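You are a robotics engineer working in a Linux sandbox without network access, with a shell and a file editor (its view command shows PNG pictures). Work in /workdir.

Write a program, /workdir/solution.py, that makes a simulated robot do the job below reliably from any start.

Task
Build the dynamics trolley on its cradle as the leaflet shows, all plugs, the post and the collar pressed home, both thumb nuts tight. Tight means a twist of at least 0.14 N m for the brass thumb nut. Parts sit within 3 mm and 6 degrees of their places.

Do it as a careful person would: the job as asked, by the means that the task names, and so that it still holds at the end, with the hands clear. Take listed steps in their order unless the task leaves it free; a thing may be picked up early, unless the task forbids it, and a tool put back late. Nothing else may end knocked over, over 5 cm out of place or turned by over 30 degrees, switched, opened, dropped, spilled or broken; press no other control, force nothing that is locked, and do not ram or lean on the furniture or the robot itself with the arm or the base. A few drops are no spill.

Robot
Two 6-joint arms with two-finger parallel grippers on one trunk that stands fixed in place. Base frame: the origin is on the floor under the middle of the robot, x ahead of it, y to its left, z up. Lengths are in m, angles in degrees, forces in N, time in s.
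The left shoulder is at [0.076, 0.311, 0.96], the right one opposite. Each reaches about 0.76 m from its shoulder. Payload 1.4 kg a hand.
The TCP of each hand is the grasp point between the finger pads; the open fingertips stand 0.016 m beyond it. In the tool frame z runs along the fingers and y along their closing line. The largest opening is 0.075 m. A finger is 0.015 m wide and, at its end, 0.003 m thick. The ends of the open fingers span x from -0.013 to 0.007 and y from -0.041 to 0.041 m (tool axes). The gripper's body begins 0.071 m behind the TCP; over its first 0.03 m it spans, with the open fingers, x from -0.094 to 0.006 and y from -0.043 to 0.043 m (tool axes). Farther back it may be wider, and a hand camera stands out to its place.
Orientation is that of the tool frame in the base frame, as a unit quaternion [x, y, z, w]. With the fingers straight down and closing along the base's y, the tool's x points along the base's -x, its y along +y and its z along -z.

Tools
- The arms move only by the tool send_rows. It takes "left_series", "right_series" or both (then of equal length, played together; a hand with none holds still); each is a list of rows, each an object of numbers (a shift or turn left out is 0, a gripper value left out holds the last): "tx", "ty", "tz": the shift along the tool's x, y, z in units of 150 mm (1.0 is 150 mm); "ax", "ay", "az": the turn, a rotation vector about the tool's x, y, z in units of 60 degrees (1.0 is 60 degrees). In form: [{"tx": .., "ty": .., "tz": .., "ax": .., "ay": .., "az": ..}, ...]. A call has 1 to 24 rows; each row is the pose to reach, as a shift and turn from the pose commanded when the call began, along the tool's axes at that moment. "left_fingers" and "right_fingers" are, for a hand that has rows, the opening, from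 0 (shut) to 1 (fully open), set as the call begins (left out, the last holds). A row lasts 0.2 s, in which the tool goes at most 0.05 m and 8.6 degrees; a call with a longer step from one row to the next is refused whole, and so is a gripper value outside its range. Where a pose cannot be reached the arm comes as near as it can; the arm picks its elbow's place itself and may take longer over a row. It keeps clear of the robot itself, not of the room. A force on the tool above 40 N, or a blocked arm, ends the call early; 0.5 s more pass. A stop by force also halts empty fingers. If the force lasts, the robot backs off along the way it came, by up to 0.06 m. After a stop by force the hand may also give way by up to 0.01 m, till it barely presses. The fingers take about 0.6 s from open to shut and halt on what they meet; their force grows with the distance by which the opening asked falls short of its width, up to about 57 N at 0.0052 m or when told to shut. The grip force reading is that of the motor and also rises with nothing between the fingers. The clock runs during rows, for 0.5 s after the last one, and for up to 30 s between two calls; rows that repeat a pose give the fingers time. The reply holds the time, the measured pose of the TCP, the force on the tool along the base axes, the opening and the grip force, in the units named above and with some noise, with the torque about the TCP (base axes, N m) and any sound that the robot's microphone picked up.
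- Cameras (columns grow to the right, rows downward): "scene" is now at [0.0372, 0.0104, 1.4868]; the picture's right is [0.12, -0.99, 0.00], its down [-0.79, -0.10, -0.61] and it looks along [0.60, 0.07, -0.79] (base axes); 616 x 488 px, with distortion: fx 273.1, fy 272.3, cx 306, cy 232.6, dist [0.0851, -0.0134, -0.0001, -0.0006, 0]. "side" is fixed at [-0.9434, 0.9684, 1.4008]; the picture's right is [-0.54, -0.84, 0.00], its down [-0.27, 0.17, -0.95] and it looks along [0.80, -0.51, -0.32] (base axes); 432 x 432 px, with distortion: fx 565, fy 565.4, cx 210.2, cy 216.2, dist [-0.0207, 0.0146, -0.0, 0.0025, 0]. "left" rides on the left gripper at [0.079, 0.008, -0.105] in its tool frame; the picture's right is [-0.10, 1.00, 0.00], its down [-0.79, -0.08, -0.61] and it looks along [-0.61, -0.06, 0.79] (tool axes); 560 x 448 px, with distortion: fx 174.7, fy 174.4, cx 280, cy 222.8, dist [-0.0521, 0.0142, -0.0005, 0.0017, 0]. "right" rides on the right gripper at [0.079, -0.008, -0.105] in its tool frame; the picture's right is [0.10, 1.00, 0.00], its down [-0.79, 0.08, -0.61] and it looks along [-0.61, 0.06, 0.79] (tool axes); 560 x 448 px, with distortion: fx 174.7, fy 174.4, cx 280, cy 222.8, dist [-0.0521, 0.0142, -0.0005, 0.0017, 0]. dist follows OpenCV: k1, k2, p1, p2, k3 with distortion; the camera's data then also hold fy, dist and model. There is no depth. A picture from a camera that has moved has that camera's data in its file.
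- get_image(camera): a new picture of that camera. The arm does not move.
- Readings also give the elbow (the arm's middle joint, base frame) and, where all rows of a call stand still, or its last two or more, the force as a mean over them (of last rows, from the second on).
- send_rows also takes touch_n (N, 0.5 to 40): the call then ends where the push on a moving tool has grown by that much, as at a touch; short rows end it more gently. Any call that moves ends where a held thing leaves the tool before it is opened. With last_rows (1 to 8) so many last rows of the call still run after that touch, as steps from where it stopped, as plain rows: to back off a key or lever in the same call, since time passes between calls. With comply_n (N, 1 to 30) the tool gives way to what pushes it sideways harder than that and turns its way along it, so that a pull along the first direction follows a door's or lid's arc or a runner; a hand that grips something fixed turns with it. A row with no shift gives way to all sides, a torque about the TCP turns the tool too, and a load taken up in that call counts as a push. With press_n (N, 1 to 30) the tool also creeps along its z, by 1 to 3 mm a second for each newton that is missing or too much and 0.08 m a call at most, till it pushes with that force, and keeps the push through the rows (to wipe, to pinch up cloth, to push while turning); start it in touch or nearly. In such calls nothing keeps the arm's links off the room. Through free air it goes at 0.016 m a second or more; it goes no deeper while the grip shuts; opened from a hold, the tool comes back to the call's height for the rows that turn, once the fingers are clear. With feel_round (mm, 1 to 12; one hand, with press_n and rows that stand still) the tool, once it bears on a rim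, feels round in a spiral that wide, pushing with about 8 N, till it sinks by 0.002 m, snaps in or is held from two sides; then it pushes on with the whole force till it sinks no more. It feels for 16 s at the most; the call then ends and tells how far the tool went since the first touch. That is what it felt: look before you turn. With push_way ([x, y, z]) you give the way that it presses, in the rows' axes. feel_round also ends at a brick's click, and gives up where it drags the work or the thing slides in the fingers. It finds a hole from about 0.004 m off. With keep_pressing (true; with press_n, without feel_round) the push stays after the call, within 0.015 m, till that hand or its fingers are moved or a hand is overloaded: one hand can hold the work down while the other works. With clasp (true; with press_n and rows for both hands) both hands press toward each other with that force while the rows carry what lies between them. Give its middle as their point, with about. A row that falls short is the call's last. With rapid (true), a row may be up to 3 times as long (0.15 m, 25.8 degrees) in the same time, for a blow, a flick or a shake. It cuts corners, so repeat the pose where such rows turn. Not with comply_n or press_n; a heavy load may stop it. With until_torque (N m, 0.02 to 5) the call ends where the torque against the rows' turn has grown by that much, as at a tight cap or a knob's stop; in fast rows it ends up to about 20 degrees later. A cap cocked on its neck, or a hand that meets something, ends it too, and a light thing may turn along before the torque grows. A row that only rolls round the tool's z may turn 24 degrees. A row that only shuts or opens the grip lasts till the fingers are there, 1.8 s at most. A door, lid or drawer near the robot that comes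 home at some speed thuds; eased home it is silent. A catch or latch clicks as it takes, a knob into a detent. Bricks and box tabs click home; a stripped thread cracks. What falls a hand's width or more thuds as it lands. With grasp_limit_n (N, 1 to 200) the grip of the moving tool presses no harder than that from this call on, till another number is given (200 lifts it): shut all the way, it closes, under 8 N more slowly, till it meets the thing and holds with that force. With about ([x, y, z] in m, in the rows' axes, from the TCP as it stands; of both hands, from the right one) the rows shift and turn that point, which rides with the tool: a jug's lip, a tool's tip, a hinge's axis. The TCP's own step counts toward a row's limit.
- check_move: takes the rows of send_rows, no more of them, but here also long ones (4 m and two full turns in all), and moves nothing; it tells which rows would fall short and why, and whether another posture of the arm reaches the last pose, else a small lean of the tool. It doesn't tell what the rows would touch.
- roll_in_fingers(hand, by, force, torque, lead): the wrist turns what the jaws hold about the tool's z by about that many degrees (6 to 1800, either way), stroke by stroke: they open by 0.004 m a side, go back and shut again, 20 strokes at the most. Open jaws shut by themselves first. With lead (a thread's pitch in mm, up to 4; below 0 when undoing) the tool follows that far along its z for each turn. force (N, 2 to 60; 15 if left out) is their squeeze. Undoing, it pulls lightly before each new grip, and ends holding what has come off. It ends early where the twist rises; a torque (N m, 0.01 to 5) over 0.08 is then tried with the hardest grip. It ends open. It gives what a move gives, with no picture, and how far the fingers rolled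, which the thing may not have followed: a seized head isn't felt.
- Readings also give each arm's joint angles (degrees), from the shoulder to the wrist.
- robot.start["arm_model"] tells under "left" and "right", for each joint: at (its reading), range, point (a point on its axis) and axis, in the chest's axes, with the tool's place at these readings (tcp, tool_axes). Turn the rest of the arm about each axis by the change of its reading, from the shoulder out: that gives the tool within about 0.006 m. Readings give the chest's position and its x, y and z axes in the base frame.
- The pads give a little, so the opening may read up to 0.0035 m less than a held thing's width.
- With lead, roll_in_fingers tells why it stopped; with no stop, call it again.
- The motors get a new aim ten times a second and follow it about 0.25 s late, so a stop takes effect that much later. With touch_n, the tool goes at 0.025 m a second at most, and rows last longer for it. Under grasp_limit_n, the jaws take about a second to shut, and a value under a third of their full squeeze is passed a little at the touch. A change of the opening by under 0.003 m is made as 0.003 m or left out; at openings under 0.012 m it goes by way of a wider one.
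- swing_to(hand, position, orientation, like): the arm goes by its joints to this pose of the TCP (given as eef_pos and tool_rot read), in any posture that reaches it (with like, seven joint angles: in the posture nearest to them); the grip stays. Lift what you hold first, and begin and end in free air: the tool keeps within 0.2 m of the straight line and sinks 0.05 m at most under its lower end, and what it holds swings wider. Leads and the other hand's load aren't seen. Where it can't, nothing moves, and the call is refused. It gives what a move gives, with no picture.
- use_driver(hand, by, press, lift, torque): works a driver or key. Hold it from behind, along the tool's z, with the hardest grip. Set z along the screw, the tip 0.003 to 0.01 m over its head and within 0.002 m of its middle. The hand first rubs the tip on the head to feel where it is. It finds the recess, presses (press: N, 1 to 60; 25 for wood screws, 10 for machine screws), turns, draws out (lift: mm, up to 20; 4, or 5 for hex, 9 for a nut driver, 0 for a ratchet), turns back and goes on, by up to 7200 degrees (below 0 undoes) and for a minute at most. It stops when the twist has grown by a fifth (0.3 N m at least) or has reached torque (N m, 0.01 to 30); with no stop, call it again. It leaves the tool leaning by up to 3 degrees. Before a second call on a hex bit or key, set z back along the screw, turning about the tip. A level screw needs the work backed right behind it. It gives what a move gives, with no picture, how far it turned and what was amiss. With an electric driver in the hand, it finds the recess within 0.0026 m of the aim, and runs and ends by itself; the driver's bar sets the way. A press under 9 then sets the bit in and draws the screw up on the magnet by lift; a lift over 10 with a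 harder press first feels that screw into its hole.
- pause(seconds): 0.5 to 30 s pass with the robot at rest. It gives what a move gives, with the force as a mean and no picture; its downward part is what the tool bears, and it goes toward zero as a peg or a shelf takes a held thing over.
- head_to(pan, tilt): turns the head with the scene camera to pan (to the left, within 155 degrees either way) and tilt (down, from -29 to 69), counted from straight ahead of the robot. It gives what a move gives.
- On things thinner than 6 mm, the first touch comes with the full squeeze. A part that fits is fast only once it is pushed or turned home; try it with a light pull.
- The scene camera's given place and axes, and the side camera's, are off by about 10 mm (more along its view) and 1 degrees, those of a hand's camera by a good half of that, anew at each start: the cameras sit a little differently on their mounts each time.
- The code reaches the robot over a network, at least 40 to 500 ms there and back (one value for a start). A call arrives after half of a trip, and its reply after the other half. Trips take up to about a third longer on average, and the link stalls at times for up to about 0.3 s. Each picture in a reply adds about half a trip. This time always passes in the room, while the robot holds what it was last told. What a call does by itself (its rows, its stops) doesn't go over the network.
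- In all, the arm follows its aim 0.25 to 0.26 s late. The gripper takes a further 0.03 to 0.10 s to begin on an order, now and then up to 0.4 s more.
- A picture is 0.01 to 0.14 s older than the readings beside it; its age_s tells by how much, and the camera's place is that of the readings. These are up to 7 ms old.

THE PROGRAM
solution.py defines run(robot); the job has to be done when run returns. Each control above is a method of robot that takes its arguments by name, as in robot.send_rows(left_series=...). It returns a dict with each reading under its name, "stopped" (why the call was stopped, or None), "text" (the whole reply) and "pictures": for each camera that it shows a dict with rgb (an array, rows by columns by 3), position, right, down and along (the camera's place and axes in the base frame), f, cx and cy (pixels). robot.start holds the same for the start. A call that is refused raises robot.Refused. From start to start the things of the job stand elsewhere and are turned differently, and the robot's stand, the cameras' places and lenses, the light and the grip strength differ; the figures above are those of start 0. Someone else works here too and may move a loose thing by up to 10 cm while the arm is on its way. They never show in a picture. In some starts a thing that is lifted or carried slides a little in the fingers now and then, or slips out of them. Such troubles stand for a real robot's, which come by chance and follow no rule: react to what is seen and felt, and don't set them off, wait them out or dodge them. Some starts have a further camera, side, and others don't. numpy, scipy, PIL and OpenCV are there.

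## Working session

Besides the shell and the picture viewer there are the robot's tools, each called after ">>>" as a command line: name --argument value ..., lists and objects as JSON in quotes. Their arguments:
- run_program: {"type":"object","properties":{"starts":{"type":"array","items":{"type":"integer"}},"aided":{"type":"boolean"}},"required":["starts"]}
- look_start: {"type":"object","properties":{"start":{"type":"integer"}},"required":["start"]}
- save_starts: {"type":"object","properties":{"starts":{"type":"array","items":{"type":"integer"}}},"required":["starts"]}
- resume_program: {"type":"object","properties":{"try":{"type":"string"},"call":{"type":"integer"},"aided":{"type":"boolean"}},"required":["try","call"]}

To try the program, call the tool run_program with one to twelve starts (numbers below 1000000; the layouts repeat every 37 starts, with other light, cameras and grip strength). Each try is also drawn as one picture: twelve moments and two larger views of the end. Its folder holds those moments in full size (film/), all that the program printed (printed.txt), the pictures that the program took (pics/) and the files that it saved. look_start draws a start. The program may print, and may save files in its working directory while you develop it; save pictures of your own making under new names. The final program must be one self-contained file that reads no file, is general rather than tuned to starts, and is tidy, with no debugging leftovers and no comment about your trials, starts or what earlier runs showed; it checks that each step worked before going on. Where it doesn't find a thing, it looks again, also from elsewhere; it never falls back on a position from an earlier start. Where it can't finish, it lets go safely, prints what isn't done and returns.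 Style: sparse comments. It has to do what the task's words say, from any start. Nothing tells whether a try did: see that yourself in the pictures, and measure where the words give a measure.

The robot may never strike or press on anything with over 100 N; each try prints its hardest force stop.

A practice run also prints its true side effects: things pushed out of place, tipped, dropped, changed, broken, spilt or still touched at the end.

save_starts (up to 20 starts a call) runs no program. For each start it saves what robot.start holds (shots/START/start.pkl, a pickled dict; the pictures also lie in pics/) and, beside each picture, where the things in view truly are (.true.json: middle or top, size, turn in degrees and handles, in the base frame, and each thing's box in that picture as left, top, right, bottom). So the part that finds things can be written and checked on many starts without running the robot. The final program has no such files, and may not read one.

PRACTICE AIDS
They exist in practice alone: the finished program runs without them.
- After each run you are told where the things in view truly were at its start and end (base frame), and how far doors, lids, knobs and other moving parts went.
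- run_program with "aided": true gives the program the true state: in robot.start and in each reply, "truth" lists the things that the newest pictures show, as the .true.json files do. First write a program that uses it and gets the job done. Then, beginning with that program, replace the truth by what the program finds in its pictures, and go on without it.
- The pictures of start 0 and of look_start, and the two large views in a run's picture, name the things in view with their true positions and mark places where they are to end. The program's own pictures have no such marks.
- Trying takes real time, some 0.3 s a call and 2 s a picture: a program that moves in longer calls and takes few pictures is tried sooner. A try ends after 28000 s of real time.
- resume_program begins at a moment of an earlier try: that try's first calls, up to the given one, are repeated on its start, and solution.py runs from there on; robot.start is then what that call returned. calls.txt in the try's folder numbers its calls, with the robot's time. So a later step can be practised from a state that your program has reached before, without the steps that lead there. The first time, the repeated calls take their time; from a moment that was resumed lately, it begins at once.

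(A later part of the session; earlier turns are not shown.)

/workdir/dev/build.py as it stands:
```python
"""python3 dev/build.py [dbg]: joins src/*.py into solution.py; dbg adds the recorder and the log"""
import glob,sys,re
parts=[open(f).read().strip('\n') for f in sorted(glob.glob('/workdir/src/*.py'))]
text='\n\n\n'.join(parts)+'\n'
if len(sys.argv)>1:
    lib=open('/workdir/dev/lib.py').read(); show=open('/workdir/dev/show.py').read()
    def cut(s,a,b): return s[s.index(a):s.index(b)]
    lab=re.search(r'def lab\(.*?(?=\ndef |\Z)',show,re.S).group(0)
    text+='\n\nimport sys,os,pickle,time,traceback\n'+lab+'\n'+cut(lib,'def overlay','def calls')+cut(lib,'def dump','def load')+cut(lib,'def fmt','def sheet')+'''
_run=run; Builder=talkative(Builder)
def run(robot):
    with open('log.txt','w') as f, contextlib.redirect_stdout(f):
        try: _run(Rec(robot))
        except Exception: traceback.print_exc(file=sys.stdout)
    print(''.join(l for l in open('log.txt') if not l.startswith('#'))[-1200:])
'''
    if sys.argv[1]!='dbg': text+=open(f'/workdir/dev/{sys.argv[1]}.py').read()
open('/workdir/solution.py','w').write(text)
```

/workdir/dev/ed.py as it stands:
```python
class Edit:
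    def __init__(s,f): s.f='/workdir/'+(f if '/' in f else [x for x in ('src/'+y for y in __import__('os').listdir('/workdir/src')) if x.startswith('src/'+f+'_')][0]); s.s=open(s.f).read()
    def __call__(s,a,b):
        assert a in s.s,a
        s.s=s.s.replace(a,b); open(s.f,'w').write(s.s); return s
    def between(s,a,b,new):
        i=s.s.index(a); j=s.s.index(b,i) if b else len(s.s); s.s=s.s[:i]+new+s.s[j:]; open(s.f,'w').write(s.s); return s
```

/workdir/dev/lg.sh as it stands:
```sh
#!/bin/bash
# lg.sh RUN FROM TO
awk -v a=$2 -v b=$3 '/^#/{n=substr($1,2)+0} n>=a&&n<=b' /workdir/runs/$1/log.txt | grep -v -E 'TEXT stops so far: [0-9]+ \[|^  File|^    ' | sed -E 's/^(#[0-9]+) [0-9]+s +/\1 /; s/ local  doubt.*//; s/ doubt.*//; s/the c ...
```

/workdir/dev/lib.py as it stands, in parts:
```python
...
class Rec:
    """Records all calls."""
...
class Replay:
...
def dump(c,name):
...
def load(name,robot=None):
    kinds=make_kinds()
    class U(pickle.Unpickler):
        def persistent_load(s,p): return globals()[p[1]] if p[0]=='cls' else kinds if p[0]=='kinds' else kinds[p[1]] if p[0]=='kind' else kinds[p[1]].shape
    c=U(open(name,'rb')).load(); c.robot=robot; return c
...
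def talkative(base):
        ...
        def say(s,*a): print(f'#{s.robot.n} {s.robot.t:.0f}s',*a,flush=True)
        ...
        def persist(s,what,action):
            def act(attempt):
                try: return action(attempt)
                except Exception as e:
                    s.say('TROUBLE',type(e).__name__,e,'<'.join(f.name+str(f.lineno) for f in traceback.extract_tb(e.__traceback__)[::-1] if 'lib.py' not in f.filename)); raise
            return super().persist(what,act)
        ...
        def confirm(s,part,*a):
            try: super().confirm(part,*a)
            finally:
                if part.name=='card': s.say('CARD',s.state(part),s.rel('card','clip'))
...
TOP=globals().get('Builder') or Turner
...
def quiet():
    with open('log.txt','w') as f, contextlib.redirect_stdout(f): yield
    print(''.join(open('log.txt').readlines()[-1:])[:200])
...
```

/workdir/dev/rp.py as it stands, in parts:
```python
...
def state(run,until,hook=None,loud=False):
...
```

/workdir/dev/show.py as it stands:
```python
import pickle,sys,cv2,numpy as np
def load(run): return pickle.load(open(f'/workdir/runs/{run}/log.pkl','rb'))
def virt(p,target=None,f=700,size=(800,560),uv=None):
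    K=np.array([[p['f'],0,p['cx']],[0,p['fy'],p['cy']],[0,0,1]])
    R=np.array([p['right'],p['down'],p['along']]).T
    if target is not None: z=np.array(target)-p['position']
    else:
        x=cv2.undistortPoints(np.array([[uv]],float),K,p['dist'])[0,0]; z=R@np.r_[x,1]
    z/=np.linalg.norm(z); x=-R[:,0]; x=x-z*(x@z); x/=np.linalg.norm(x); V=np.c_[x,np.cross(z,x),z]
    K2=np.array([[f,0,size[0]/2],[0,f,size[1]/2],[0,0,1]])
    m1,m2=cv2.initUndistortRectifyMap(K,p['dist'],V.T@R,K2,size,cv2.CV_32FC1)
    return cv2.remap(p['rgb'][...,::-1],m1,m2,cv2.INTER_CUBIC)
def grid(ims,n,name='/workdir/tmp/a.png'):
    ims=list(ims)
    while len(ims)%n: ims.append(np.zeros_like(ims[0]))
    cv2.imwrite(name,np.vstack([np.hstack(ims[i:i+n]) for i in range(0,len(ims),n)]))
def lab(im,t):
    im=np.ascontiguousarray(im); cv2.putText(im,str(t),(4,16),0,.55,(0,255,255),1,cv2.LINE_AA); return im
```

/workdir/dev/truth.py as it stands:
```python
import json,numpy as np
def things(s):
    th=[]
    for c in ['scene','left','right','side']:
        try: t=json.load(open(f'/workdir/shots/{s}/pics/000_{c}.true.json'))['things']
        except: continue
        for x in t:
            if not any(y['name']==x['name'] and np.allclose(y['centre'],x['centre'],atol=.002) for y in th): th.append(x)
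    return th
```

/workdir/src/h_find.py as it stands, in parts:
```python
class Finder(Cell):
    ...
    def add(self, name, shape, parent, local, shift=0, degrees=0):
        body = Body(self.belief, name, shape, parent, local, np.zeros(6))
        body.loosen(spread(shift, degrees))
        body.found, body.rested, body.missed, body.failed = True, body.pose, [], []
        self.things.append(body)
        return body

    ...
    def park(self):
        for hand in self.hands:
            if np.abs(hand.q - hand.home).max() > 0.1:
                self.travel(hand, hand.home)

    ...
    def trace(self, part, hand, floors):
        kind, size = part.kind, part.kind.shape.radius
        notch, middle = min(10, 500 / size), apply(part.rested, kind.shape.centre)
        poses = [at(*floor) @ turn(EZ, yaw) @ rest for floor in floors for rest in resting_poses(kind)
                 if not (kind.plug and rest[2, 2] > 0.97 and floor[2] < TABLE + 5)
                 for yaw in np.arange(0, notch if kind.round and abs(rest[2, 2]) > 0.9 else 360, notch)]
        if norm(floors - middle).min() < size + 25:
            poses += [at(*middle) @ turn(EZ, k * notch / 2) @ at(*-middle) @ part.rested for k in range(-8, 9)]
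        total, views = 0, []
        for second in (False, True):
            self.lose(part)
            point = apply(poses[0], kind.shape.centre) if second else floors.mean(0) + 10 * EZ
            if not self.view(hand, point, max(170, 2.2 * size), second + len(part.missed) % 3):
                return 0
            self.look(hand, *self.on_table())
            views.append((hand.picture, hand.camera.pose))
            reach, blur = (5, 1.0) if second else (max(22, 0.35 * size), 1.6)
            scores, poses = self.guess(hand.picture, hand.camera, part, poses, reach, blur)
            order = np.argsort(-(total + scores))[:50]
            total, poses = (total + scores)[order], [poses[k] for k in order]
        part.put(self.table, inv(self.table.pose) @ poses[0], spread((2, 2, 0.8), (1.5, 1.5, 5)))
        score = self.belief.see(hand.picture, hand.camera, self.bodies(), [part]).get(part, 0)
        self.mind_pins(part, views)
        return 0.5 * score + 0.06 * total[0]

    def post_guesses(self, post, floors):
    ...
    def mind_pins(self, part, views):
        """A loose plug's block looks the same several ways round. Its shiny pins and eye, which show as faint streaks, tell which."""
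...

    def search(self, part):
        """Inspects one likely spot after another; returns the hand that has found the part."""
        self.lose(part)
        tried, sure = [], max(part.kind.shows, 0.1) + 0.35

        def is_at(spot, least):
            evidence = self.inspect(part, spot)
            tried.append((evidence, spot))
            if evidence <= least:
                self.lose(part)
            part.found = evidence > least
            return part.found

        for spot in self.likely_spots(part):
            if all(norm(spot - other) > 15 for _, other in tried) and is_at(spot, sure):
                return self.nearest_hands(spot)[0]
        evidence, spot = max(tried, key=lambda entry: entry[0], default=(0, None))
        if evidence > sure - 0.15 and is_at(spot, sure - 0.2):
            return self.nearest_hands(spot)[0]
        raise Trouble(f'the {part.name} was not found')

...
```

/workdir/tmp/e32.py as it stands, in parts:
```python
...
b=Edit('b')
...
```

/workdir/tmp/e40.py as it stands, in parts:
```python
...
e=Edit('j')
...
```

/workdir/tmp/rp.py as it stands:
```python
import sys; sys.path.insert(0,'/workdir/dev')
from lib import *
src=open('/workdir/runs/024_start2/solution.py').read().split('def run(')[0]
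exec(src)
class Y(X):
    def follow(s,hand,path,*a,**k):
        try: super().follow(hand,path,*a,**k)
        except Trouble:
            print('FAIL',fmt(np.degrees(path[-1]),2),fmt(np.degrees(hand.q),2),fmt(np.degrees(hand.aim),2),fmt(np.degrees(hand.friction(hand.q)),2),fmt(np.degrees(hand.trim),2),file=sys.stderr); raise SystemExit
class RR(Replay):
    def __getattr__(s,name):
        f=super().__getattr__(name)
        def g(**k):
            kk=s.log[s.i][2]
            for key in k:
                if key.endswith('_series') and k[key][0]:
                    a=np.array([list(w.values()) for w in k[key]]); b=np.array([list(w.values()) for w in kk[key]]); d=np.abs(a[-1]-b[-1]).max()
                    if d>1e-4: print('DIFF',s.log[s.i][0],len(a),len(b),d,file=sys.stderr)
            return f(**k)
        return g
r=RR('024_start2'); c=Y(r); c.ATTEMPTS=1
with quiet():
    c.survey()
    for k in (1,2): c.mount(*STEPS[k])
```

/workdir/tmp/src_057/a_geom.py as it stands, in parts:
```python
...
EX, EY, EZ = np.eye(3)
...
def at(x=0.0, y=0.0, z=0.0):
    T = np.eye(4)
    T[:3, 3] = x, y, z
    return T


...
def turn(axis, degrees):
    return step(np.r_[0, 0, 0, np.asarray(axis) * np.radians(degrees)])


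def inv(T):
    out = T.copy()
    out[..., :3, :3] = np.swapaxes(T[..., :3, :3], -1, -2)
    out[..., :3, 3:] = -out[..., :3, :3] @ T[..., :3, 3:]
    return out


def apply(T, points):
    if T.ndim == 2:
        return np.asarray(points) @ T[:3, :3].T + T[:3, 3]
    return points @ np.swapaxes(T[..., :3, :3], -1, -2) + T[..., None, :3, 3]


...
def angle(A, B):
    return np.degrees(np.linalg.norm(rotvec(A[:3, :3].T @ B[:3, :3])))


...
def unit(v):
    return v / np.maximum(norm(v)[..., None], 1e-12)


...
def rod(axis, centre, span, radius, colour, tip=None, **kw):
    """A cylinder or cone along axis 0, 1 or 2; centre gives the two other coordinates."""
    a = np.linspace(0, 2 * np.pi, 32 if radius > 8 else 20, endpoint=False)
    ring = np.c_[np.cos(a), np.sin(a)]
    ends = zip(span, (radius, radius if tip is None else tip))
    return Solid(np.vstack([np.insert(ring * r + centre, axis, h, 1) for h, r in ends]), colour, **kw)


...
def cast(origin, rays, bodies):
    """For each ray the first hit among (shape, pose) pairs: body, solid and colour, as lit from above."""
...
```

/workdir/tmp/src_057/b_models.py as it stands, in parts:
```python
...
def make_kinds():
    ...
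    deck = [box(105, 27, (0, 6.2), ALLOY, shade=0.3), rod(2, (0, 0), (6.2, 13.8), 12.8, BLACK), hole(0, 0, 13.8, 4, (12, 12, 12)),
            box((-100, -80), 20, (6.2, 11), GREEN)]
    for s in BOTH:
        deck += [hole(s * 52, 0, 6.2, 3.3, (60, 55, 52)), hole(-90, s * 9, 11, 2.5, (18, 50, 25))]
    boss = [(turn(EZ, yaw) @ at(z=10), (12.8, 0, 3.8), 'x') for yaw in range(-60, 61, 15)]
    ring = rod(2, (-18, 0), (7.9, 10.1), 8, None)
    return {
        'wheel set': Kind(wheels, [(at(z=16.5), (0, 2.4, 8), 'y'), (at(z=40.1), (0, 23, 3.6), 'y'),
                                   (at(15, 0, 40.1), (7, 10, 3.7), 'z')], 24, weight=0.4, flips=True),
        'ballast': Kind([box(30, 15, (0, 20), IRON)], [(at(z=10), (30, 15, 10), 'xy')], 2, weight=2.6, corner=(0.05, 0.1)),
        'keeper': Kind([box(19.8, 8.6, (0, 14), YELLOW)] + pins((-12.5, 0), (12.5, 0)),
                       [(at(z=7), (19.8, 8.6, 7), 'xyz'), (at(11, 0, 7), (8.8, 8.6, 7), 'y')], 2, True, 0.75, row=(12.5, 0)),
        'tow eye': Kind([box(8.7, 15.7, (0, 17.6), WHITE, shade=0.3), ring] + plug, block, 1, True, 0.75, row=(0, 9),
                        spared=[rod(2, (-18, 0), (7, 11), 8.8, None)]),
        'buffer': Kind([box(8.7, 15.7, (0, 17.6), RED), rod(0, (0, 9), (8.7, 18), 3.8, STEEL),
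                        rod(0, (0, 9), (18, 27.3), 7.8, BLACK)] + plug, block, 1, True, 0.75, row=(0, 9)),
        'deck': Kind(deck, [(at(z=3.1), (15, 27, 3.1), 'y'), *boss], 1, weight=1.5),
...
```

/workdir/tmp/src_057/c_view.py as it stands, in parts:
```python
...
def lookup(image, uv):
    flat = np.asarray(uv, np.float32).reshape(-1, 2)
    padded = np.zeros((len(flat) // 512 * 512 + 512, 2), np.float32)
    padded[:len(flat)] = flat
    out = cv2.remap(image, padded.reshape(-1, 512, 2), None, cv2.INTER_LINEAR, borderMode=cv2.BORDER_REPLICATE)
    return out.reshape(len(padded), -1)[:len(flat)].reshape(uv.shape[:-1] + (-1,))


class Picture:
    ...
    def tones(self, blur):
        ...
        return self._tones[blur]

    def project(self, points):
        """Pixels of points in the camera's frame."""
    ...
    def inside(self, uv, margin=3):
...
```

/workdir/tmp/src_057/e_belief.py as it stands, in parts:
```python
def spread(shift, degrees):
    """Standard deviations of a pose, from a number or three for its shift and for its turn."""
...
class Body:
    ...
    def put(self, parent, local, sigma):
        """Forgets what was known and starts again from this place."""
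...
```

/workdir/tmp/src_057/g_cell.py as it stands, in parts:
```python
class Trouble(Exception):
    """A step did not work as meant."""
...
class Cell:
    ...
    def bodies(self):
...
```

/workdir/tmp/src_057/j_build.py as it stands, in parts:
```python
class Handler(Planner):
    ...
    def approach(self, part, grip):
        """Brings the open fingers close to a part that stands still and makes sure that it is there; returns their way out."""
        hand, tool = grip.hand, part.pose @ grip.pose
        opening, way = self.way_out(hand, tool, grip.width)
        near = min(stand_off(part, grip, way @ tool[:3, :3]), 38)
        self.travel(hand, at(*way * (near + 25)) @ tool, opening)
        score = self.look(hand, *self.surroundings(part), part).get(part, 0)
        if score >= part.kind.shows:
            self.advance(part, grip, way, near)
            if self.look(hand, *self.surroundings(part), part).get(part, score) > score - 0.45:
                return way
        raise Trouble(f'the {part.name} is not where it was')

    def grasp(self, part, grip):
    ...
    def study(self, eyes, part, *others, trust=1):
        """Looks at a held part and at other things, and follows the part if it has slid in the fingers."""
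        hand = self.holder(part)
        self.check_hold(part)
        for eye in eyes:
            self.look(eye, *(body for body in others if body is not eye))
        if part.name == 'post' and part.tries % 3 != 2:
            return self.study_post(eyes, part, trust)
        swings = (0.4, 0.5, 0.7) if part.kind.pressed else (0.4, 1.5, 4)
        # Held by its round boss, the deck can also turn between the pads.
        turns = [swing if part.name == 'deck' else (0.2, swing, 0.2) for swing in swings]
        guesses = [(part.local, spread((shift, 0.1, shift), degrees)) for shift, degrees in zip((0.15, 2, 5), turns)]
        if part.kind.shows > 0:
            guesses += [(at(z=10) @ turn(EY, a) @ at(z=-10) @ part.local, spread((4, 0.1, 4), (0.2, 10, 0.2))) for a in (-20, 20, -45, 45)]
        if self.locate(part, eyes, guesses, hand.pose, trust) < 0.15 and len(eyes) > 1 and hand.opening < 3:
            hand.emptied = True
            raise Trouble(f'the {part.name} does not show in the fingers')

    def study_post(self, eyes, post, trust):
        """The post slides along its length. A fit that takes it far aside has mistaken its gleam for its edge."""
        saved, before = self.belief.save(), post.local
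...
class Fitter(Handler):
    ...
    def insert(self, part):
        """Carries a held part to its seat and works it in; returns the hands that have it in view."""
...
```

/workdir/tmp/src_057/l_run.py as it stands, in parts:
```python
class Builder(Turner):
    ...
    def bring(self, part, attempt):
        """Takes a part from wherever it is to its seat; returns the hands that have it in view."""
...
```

```bash
cd /workdir && cat tmp/r5.py; python3 - <<'E'
import sys; sys.path.insert(0,'dev')
from ed import Edit
h=Edit('h')
h("""        body.found, body.rested, body.missed, body.failed = True, body.pose, [], []
""","""        body.found, body.rested, body.near = True, body.pose, None
        body.missed, body.failed, body.alarms = [], [], 0
""")
h("""        self.mind_pins(part, views)
        return 0.5 * score""","""        self.mind_pins(part, views)
        self.mind_pad(part, views)
        return 0.5 * score""")
h("""                self.mind_pins(part, views)
                return hand""","""                self.mind_pins(part, views)
                self.mind_pad(part, views)
                return hand""")
h("""    def search(self, part):
""","""    def mind_pad(self, part, views):
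        \"\"\"A strayed deck's plate looks the same four ways round. Its green pad tells which; returns whether that was mistaken.\"\"\"
        if part.name != 'deck' or part.near is None:
            return False
        pad = np.array([(x, y, 11) for x in (-96, -84) for y in range(-15, 16, 6)])

        def evidence(local):
            pose, total = part.parent.pose @ local, 0
            points, scene = apply(pose, pad), [(part.shape, pose)] + [(b.shape, b.pose) for b in self.bodies() if b is not part]
            for picture, camera in views:
                ahead = apply(inv(camera), points)
                body, solid, _ = cast(camera[:3, 3], unit(points - camera[:3, 3]), scene)
                clear = (body == 0) & (solid > 0) & (ahead[:, 2] > 15) & picture.inside(picture.project(ahead))
                green = -lookup(picture.tones(0.7), picture.project(ahead))[:, 1]
                total += np.clip(green - 0.22, -0.2, 0.2) @ clear * (unit(camera[:3, 3] - points[0]) @ pose[:3, 2] > 0.3)
            return round(total)

        turns = np.eye(4), turn(EZ, 180), turn(EX, 180), turn(EY, 180)
        best = max((part.local @ at(z=3.1) @ T @ at(z=-3.1) for T in turns), key=evidence)
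        mistaken = angle(best, part.local) > 90
        if mistaken:
            part.put(part.parent, best, spread(1, 1.5))
        return mistaken

    def search(self, part):
""")
j=Edit('j')
j("""        if score >= part.kind.shows:
""","""        if score >= part.kind.shows - 0.05 * min(part.alarms, 3):
""")
j("""                return way
        raise Trouble(f'the {part.name} is not where it was')""","""                return way
        part.alarms += 1
        raise Trouble(f'the {part.name} is not where it was')""")
j("""            raise Trouble(f'the {part.name} does not show in the fingers')
""","""            raise Trouble(f'the {part.name} does not show in the fingers')
        if self.mind_pad(part, [(eye.picture, eye.camera.pose) for eye in eyes]):
            raise Trouble('the deck is the other way round')
""")
Edit('b')("""                                   (at(15, 0, 40.1), (7, 10, 3.7), 'z')], 24, weight=0.4, flips=True),""",
"""                                   (at(15, 0, 40.1), (7, 10, 3.7), 'z')], 24, weight=0.4, flips=True,
                          spared=[rod(2, (0, 0), (31, 36.5), 7, None)]),""")
E
cat > tmp/r7.py <<'E'
import sys; sys.path.insert(0,'/workdir/dev')
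from rp import *
c=state('057_start352',int(sys.argv[1])); dump(c,f'/workdir/tmp/c{sys.argv[1]}.pkl'); print(c.robot.n, c.current.name, c.current.parent.name)
E
for n in 850 867 884; do OMP_NUM_THREADS=1 SRC=/workdir/tmp/src_057 python3 tmp/r7.py $n; done
```

```text
import sys; sys.path.insert(0,'/workdir/dev')
from rp import *
def hook(c):
    def rel(part):
        del c.release; print(c.robot.n,file=sys.stderr); dump(c,'/workdir/tmp/c332.pkl'); raise Again.Halt
    c.release=rel
c=state('049_start342',333,hook)
850 deck left
867 deck table
884 deck left
```

```bash
cd /workdir && cat > tmp/r8.py <<'E'
import sys; sys.path.insert(0,'/workdir/dev')
from lib import *
Dev=talkative(TOP)
for n in (867,884):
    for k,T in enumerate((np.eye(4), turn(EZ,180), turn(EX,180), turn(EY,180))):
        c=load(f'/workdir/tmp/c{n}.pkl'); p=c.current
        orig=p.local; p.local=p.local@at(z=3.1)@T@at(z=-3.1)
        eyes=c.hands[:1] if n==867 else c.hands
        r=c.mind_pad(p,[(e.picture,e.camera.pose) for e in eyes])
        print(n,k,r,np.round(np.diag(inv(orig)@p.local)[:3]))
E
python3 tmp/r8.py; cat tmp/all.py; (SRC=/workdir/tmp/src_057 python3 -c "
import sys; sys.path.insert(0,'/workdir/dev')
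from lib import *
g=make_kinds()['wheel set'].grips; print({w:(int((g.widths==w).sum()),round(g.costs[g.widths==w].min(),2)) for w in set(g.widths)})"; python3 -c "
import sys; sys.path.insert(0,'/workdir/dev')
from lib import *
g=make_kinds()['wheel set'].grips; print({w:(int((g.widths==w).sum()),round(g.costs[g.widths==w].min(),2)) for w in set(g.widths)})")
```

```text
867 0 True [ 1. -1. -1.]
867 1 True [ 1. -1. -1.]
867 2 False [ 1. -1. -1.]
867 3 True [ 1. -1. -1.]
884 0 True [ 1. -1. -1.]
884 1 True [ 1. -1. -1.]
884 2 False [ 1. -1. -1.]
884 3 True [ 1. -1. -1.]
import sys; sys.path.insert(0,'/workdir/dev')
from mock import *
for s in map(int,sys.argv[2:]):
    c=mock(world(s,int(sys.argv[1]),Builder)); out=[]; t=time.time(); pl=c.plan
    def plan(part,*a):
        r=pl(part,*a); c.d=desc(c,part,part.carrier.pose@part.place,r[1]); return r
    c.plan=plan
    for b in c.boards: b.place=inv(c.cradle.pose)@b.pose
    for k in range(17):
        c.seen=''; p=assign(c,k); name=p.name; p.turned=0
        try:
            c.current=p; p.kind.thin and c.lean(p); e=c.bring(p,0)
            if p.kind.pressed: p.local=at(z=3)@p.place; c.poke(p,0)
            seat_it(p); [c.travel(x,x.home) for x in e[1:]]; out.append(f'{name[:4]}:{c.d} {c.seen}')
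            if name=='nut':
                h,g=c.strokes(p,p.carrier.pose@c.nut_place(p,np.inf)); out[-1]+=f' {h.name[0]}{len(g)}@{np.degrees(np.arccos(-g[0,2,2])):.0f}'
                c.approach(p,Grip(h,g[0],25)); c.slide(h,p.pose@g[0]); c.follow(h,c.arc(h,p,g,15)); c.let_go(h); p.local=c.nut_place(p,np.inf)
        except Trouble as e:
            out.append(f'{name[:4]}:{c.d} !!{e}@'+'<'.join(f.name+str(f.lineno) for f in traceback.extract_tb(e.__traceback__)[2:4]))
            seat_it(p)
            for h in c.hands: h.held=None; h.q=h.home
    c.put_back(0); c.park()
    print(s,c.cradle.pose[:2,3].round(-1).astype(int),' | '.join(out),round(time.time()-t),flush=True)
{np.float64(4.8): (188, np.float64(1.28)), np.float64(46.0): (524, np.float64(2.75)), np.float64(7.4): (922, np.float64(0.62))}
{np.float64(4.8): (186, np.float64(1.28)), np.float64(46.0): (524, np.float64(2.75)), np.float64(7.4): (750, np.float64(0.73))}
```

```bash
cd /workdir && sed 's/range(17)/range(2)/' tmp/all.py > tmp/all2.py && (OMP_NUM_THREADS=1 nohup python3 tmp/all2.py 0 $(seq 0 36) > tmp/all2.txt 2>&1 &) ; cat > solution.py <<'E'
import sys; sys.path.insert(0,'/workdir/dev')
from lib import *
Dev=talkative(TOP)
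def run(robot):
    r=Rec(robot,850); c=load('/workdir/tmp/c850.pkl',r)
    for b in c.things: b.alarms=0; b.near=getattr(b,'near',None)
    p=c.current
    with quiet():
        try:
            def fit(attempt):
                if not attempt: raise Trouble('resumed')
                eyes=c.bring(p,attempt); c.confirm(p,eyes,attempt>2)
            c.persist('fitting the deck',fit)
            c.park(); c.say('END')
        except Exception: traceback.print_exc(file=sys.stdout)
E
```

```text
(no output)
```

>>> resume_program --try "057_start352" --call 850 --aided true

```text
start 352: the program ran to its end; ended at 1354 s after 67 calls; force stops 0; side effects: none; picture: runs/058_start352/film.png
truly, at the start (base frame, m): wheel set middle [0.358, 0.384, 0.785], turned -91.0 degrees; wheel set middle [0.356, 0.306, 0.785], turned -91.0 degrees; ballast block middle [0.468, 0.365, 0.772], turned -91.0 degrees; trolley deck middle [0.531, 0.304, 0.779], turned -91.0 degrees; brass mass middle [0.407, -0.236, 0.776], turned 179.0 degrees; brass mass middle [0.406, -0.316, 0.776], turned 179.0 degrees; red mass middle [0.405, -0.396, 0.777], turned 179.0 degrees; timing card middle [0.541, -0.318, 0.789], turned -91.0 degrees; axle keeper middle [0.324, 0.226, 0.764], turned -91.0 degrees; brass thumb nut middle [0.332, -0.23, 0.769], turned 179.0 degrees; axle keeper middle [0.27, 0.255, 0.749], turned 105.0 degrees; brass thumb nut middle [0.331, -0.295, 0.769], turned 179.0 degrees; mass post middle [0.329, -0.4, 0.778], turned 179.0 degrees; grip collar middle [0.33, -0.35, 0.769], turned 179.0 degrees; card clip middle [0.477, -0.232, 0.773], turned -91.0 degrees; red buffer middle [0.475, -0.392, 0.766], turned -91.0 degrees
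truly, at the end (base frame, m): wheel set middle [0.488, -0.088, 0.786], turned 90.0 degrees; wheel set middle [0.488, 0.088, 0.786], turned -90.0 degrees; ballast block middle [0.488, -0.001, 0.789], turned -90.0 degrees; trolley deck middle [0.487, 0.0, 0.812], turned -90.0 degrees; brass mass middle [0.407, -0.236, 0.776], turned 179.0 degrees; brass mass middle [0.406, -0.316, 0.776], turned 179.0 degrees; red mass middle [0.404, -0.396, 0.777], turned 179.0 degrees; timing card middle [0.541, -0.318, 0.789], turned -91.0 degrees; axle keeper middle [0.488, -0.088, 0.792], turned -90.0 degrees; brass thumb nut middle [0.332, -0.23, 0.769], turned 179.0 degrees; axle keeper middle [0.487, 0.087, 0.792], turned 90.0 degrees; brass thumb nut middle [0.331, -0.295, 0.769], turned 179.0 degrees; mass post middle [0.329, -0.4, 0.778], turned 179.0 degrees; grip collar middle [0.33, -0.35, 0.769], turned 179.0 degrees; card clip middle [0.477, -0.232, 0.773], turned -91.0 degrees; red buffer middle [0.488, -0.13, 0.796], turned -90.0 degrees
#917 1354s END
```

```bash
cd /workdir; bash dev/lg.sh 058_start352 0 9999 | grep -v "ready\|sunk\|settle\|look" | cut -c1-160; cat tmp/all2.txt | cut -c1-120; pgrep -f all2.py; python3 dev/build.py && wc -l solution.py && python3 -W error -c "import solution" && python3 -m pyflakes solution.py 2>/dev/null; grep -n "#" solution.py | cut -c1-170; grep -n "open(\|print(\|pickle\|import " solution.py
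```

```text
#850 TROUBLE Trouble resumed fit11
Fitting the deck, attempt 1: resumed.
#861 pins deck kept
#861 inspect deck [556.0 293.2 758.0] 1.45 [544 301 778] [0.00 0.01 1.00] T[-3.8 2.9 0.8]/0
#861 PLAN deck 2.9 [('l', 54, 20)] 2s
#873 closed 53.8/54.0 [-0.6 0.3 -0.2][-0.2 0 -0.2]
#881 locate lr 0.60 moved [0.1 0 -0.1][0.3 0 0] T[-1.9 2.5 -1.3]/1 
#884 locate lr 0.58 moved [0 0 0.1][0 0 0] T[-1.3 2.5 -0.9]/0 
#904 swept 17 [-0.2 -0.2 14.9]1 T[-3.2 1.4 14.6]/1 F[1 -1 -0]
#906 gauge 11.2 [-2.3 0.2 9.5]1 T[-3.2 2.4 9.6]/1 F[-1 1 -0]
#906 ENTER deck True [-2.3 0.2 9.5]1 T[-3.2 2.4 9.6]/1 F[-1 1 -0] lean 19
#909 gauge 0.2 [-1.8 0.2 -1.7]0 T[-3.2 2.4 -1.4]/0 F[3 -2 6]
#910 HOME deck True [-0.9 -0.4 -0.3]0 T[-3.2 2.4 -1.4]/0 F[-0 -1 -1]
#914 locate lr 0.66 moved [0.2 -0.3 0.4][0.2 -0.1 0.1] T[-2.0 1.9 -1.0]/0 
#914 REVIEW deck 0.66 [-1.0 0.3 -0.4]0 T[-3.1 2.2 -1.3]/0
#917 END
0 [540 100] whee:5L25 120mm118d | whee:5L5 177mm88d 6
1 [440 -50] whee:10L35 114mm108d | whee:5L5 177mm94d 5
2 [590  50] whee:10L50 119mm100d | whee:0L15 126mm68d 6
3 [490 100] whee:5L10 172mm89d | whee:5L5 216mm89d 5
4 [440 -50] whee:10L35 126mm115d | whee:5L5 177mm94d 5
5 [ 540 -100] whee:60R0 177mm88d | whee:0L30 151mm102d 6
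6 [540  50] whee:5L35 126mm102d | whee:5L5 267mm91d 7
7 [440  50] whee:5L10 145mm105d | whee:5L5 177mm98d 5
8 [490  50] whee:5L20 139mm98d | whee:5L5 267mm92d 6
9 [590   0] whee:42L42 151mm68d | whee:10L25 132mm83d 5
10 [490  50] whee:5L20 120mm114d | whee:5L5 267mm92d 6
11 [590  50] whee:5L50 125mm122d | whee:0L15 126mm68d 6
12 [490  50] whee:5L20 139mm98d | whee:5L5 267mm92d 6
13 [ 490 -100] whee:5L50 151mm110d | whee:0L15 172mm92d 5
14 [590  50] whee:20L50 125mm122d | whee:0L15 126mm68d 6
15 [590 -50] whee:0LR15 158mm75d | whee:0L45 151mm108d 7
16 [590   0] whee:40L42 145mm67d | whee:5L25 132mm83d 5
17 [540 100] whee:10L25 151mm116d | whee:5L5 177mm88d 5
18 [490 -50] whee:5L40 114mm111d | whee:10L5 172mm86d 5
19 [490   0] whee:0L30 151mm114d | whee:5L5 177mm94d 5
20 [540  50] whee:5L35 126mm102d | whee:5L5 267mm91d 7
21 [590 -50] whee:0LR15 158mm75d | whee:0L30 151mm69d 8
22 [440  50] whee:5L10 177mm95d | whee:5L5 177mm95d 5
23 [440 100] whee:5L5 183mm107d | whee:5L5 145mm96d 5
24 [440 -50] whee:10L35 151mm114d | whee:5L5 177mm94d 4
25 [490  50] whee:5L20 139mm98d | whee:5L5 267mm92d 6
26 [440   0] whee:10L20 139mm97d | whee:5L5 216mm88d 4
27 [440 -50] whee:10L35 114mm108d | whee:5L5 177mm94d 4
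28 [490 -50] whee:5L40 126mm114d | whee:10L5 172mm86d 4
29 [540 -50] whee:10L50 114mm105d | whee:10L20 183mm101d 5
30 [590 100] whee:30L45 119mm101d | whee:5L5 190mm69d 7
31 [540 100] whee:5L25 151mm116d | whee:5L5 177mm88d 5
32 [540 -50] whee:5L50 126mm116d | whee:5L20 183mm101d 5
33 [590 -50] whee:40L48 151mm66d | whee:0L45 151mm108d 7
34 [540 100] whee:5L25 151mm117d | whee:5L5 177mm88d 5
35 [590   0] whee:40L42 126mm48d | whee:5L25 132mm83d 5
36 [490   0] whee:0L30 120mm119d | whee:5L5 177mm94d 5
2926 solution.py
398:# The leaflet's steps: the part, what carries it, its place there, and its way from the first touch to that place.
507:        # At its rim a shiny piece shows what lies behind it, dimmed.
598:        # The foot of an upright post mirrors what it stands on. A shadow, unlike the post, goes on past its ends.
613:        # Turned farther inward, the arm meets the neck.
781:                    # Blur may swell or shrink a whole outline, so its size says little.
871:        # The readings are about right at the fingertips in a middle posture, whatever the joints' errors.
1228:            # Each joint that moves may stick or jump, so as few as possible do.
1802:        # A leaning tool and a stretched arm both make the hand soft and clumsy.
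1979:        # Fingers that have spread against something would take it along.
2167:        # Held by its round boss, the deck can also turn between the pads.
2256:    # In N: down, aside and outward.
2429:        # The part may have slid along the pads unseen.
2562:        # Under a harder push a block would swing in the fingers, and so would a part that its seat does not guide.
2578:            # The arm counts as blocked when its aim lies too deep; a push that leans outward needs less depth.
2665:    # The twist is taken well over the 0.14 N m that are asked, since the joints feel it only roughly.
2728:        # Strokes with open fingers tell how much of the twist is the joints' own friction.
2822:                # It still hangs by a pin or an edge.
2893:            # A plug can snap in a little aslant, which would show on the card.
2:import bisect
3:import collections
4:import contextlib
5:import functools
6:import heapq
7:import itertools
9:import cv2
10:import numpy as np
11:from scipy.optimize import least_squares
12:from scipy.spatial import ConvexHull
13:from scipy.spatial.transform import Rotation
2860:                print(f'{what.capitalize()}, attempt {attempt + 1}: {trouble}.')
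2915:                print(f'While clearing away: {trouble}.')
2924:        print(f'Stopped: {trouble}. Not done:', ', '.join(name for name, *_ in builder.todo) or 'parking the hands')
2926:        print('The trolley is built.' if builder.is_bedded() else 'Not done: the trolley is built, but lies askew on its cradle.')
```

```bash
cd /workdir && rm -rf tmp/src_059; cp -r src tmp/src_059; cp solution.py tmp/solution_059_tidy.py; head -20 solution.py
```

```text
"""Builds the dynamics trolley. Lengths are in mm, poses are 4 x 4 matrices."""
import bisect
import collections
import contextlib
import functools
import heapq
import itertools

import cv2
import numpy as np
from scipy.optimize import least_squares
from scipy.spatial import ConvexHull
from scipy.spatial.transform import Rotation

EX, EY, EZ = np.eye(3)
HANDS = ('left', 'right')


def at(x=0.0, y=0.0, z=0.0):
    T = np.eye(4)
```

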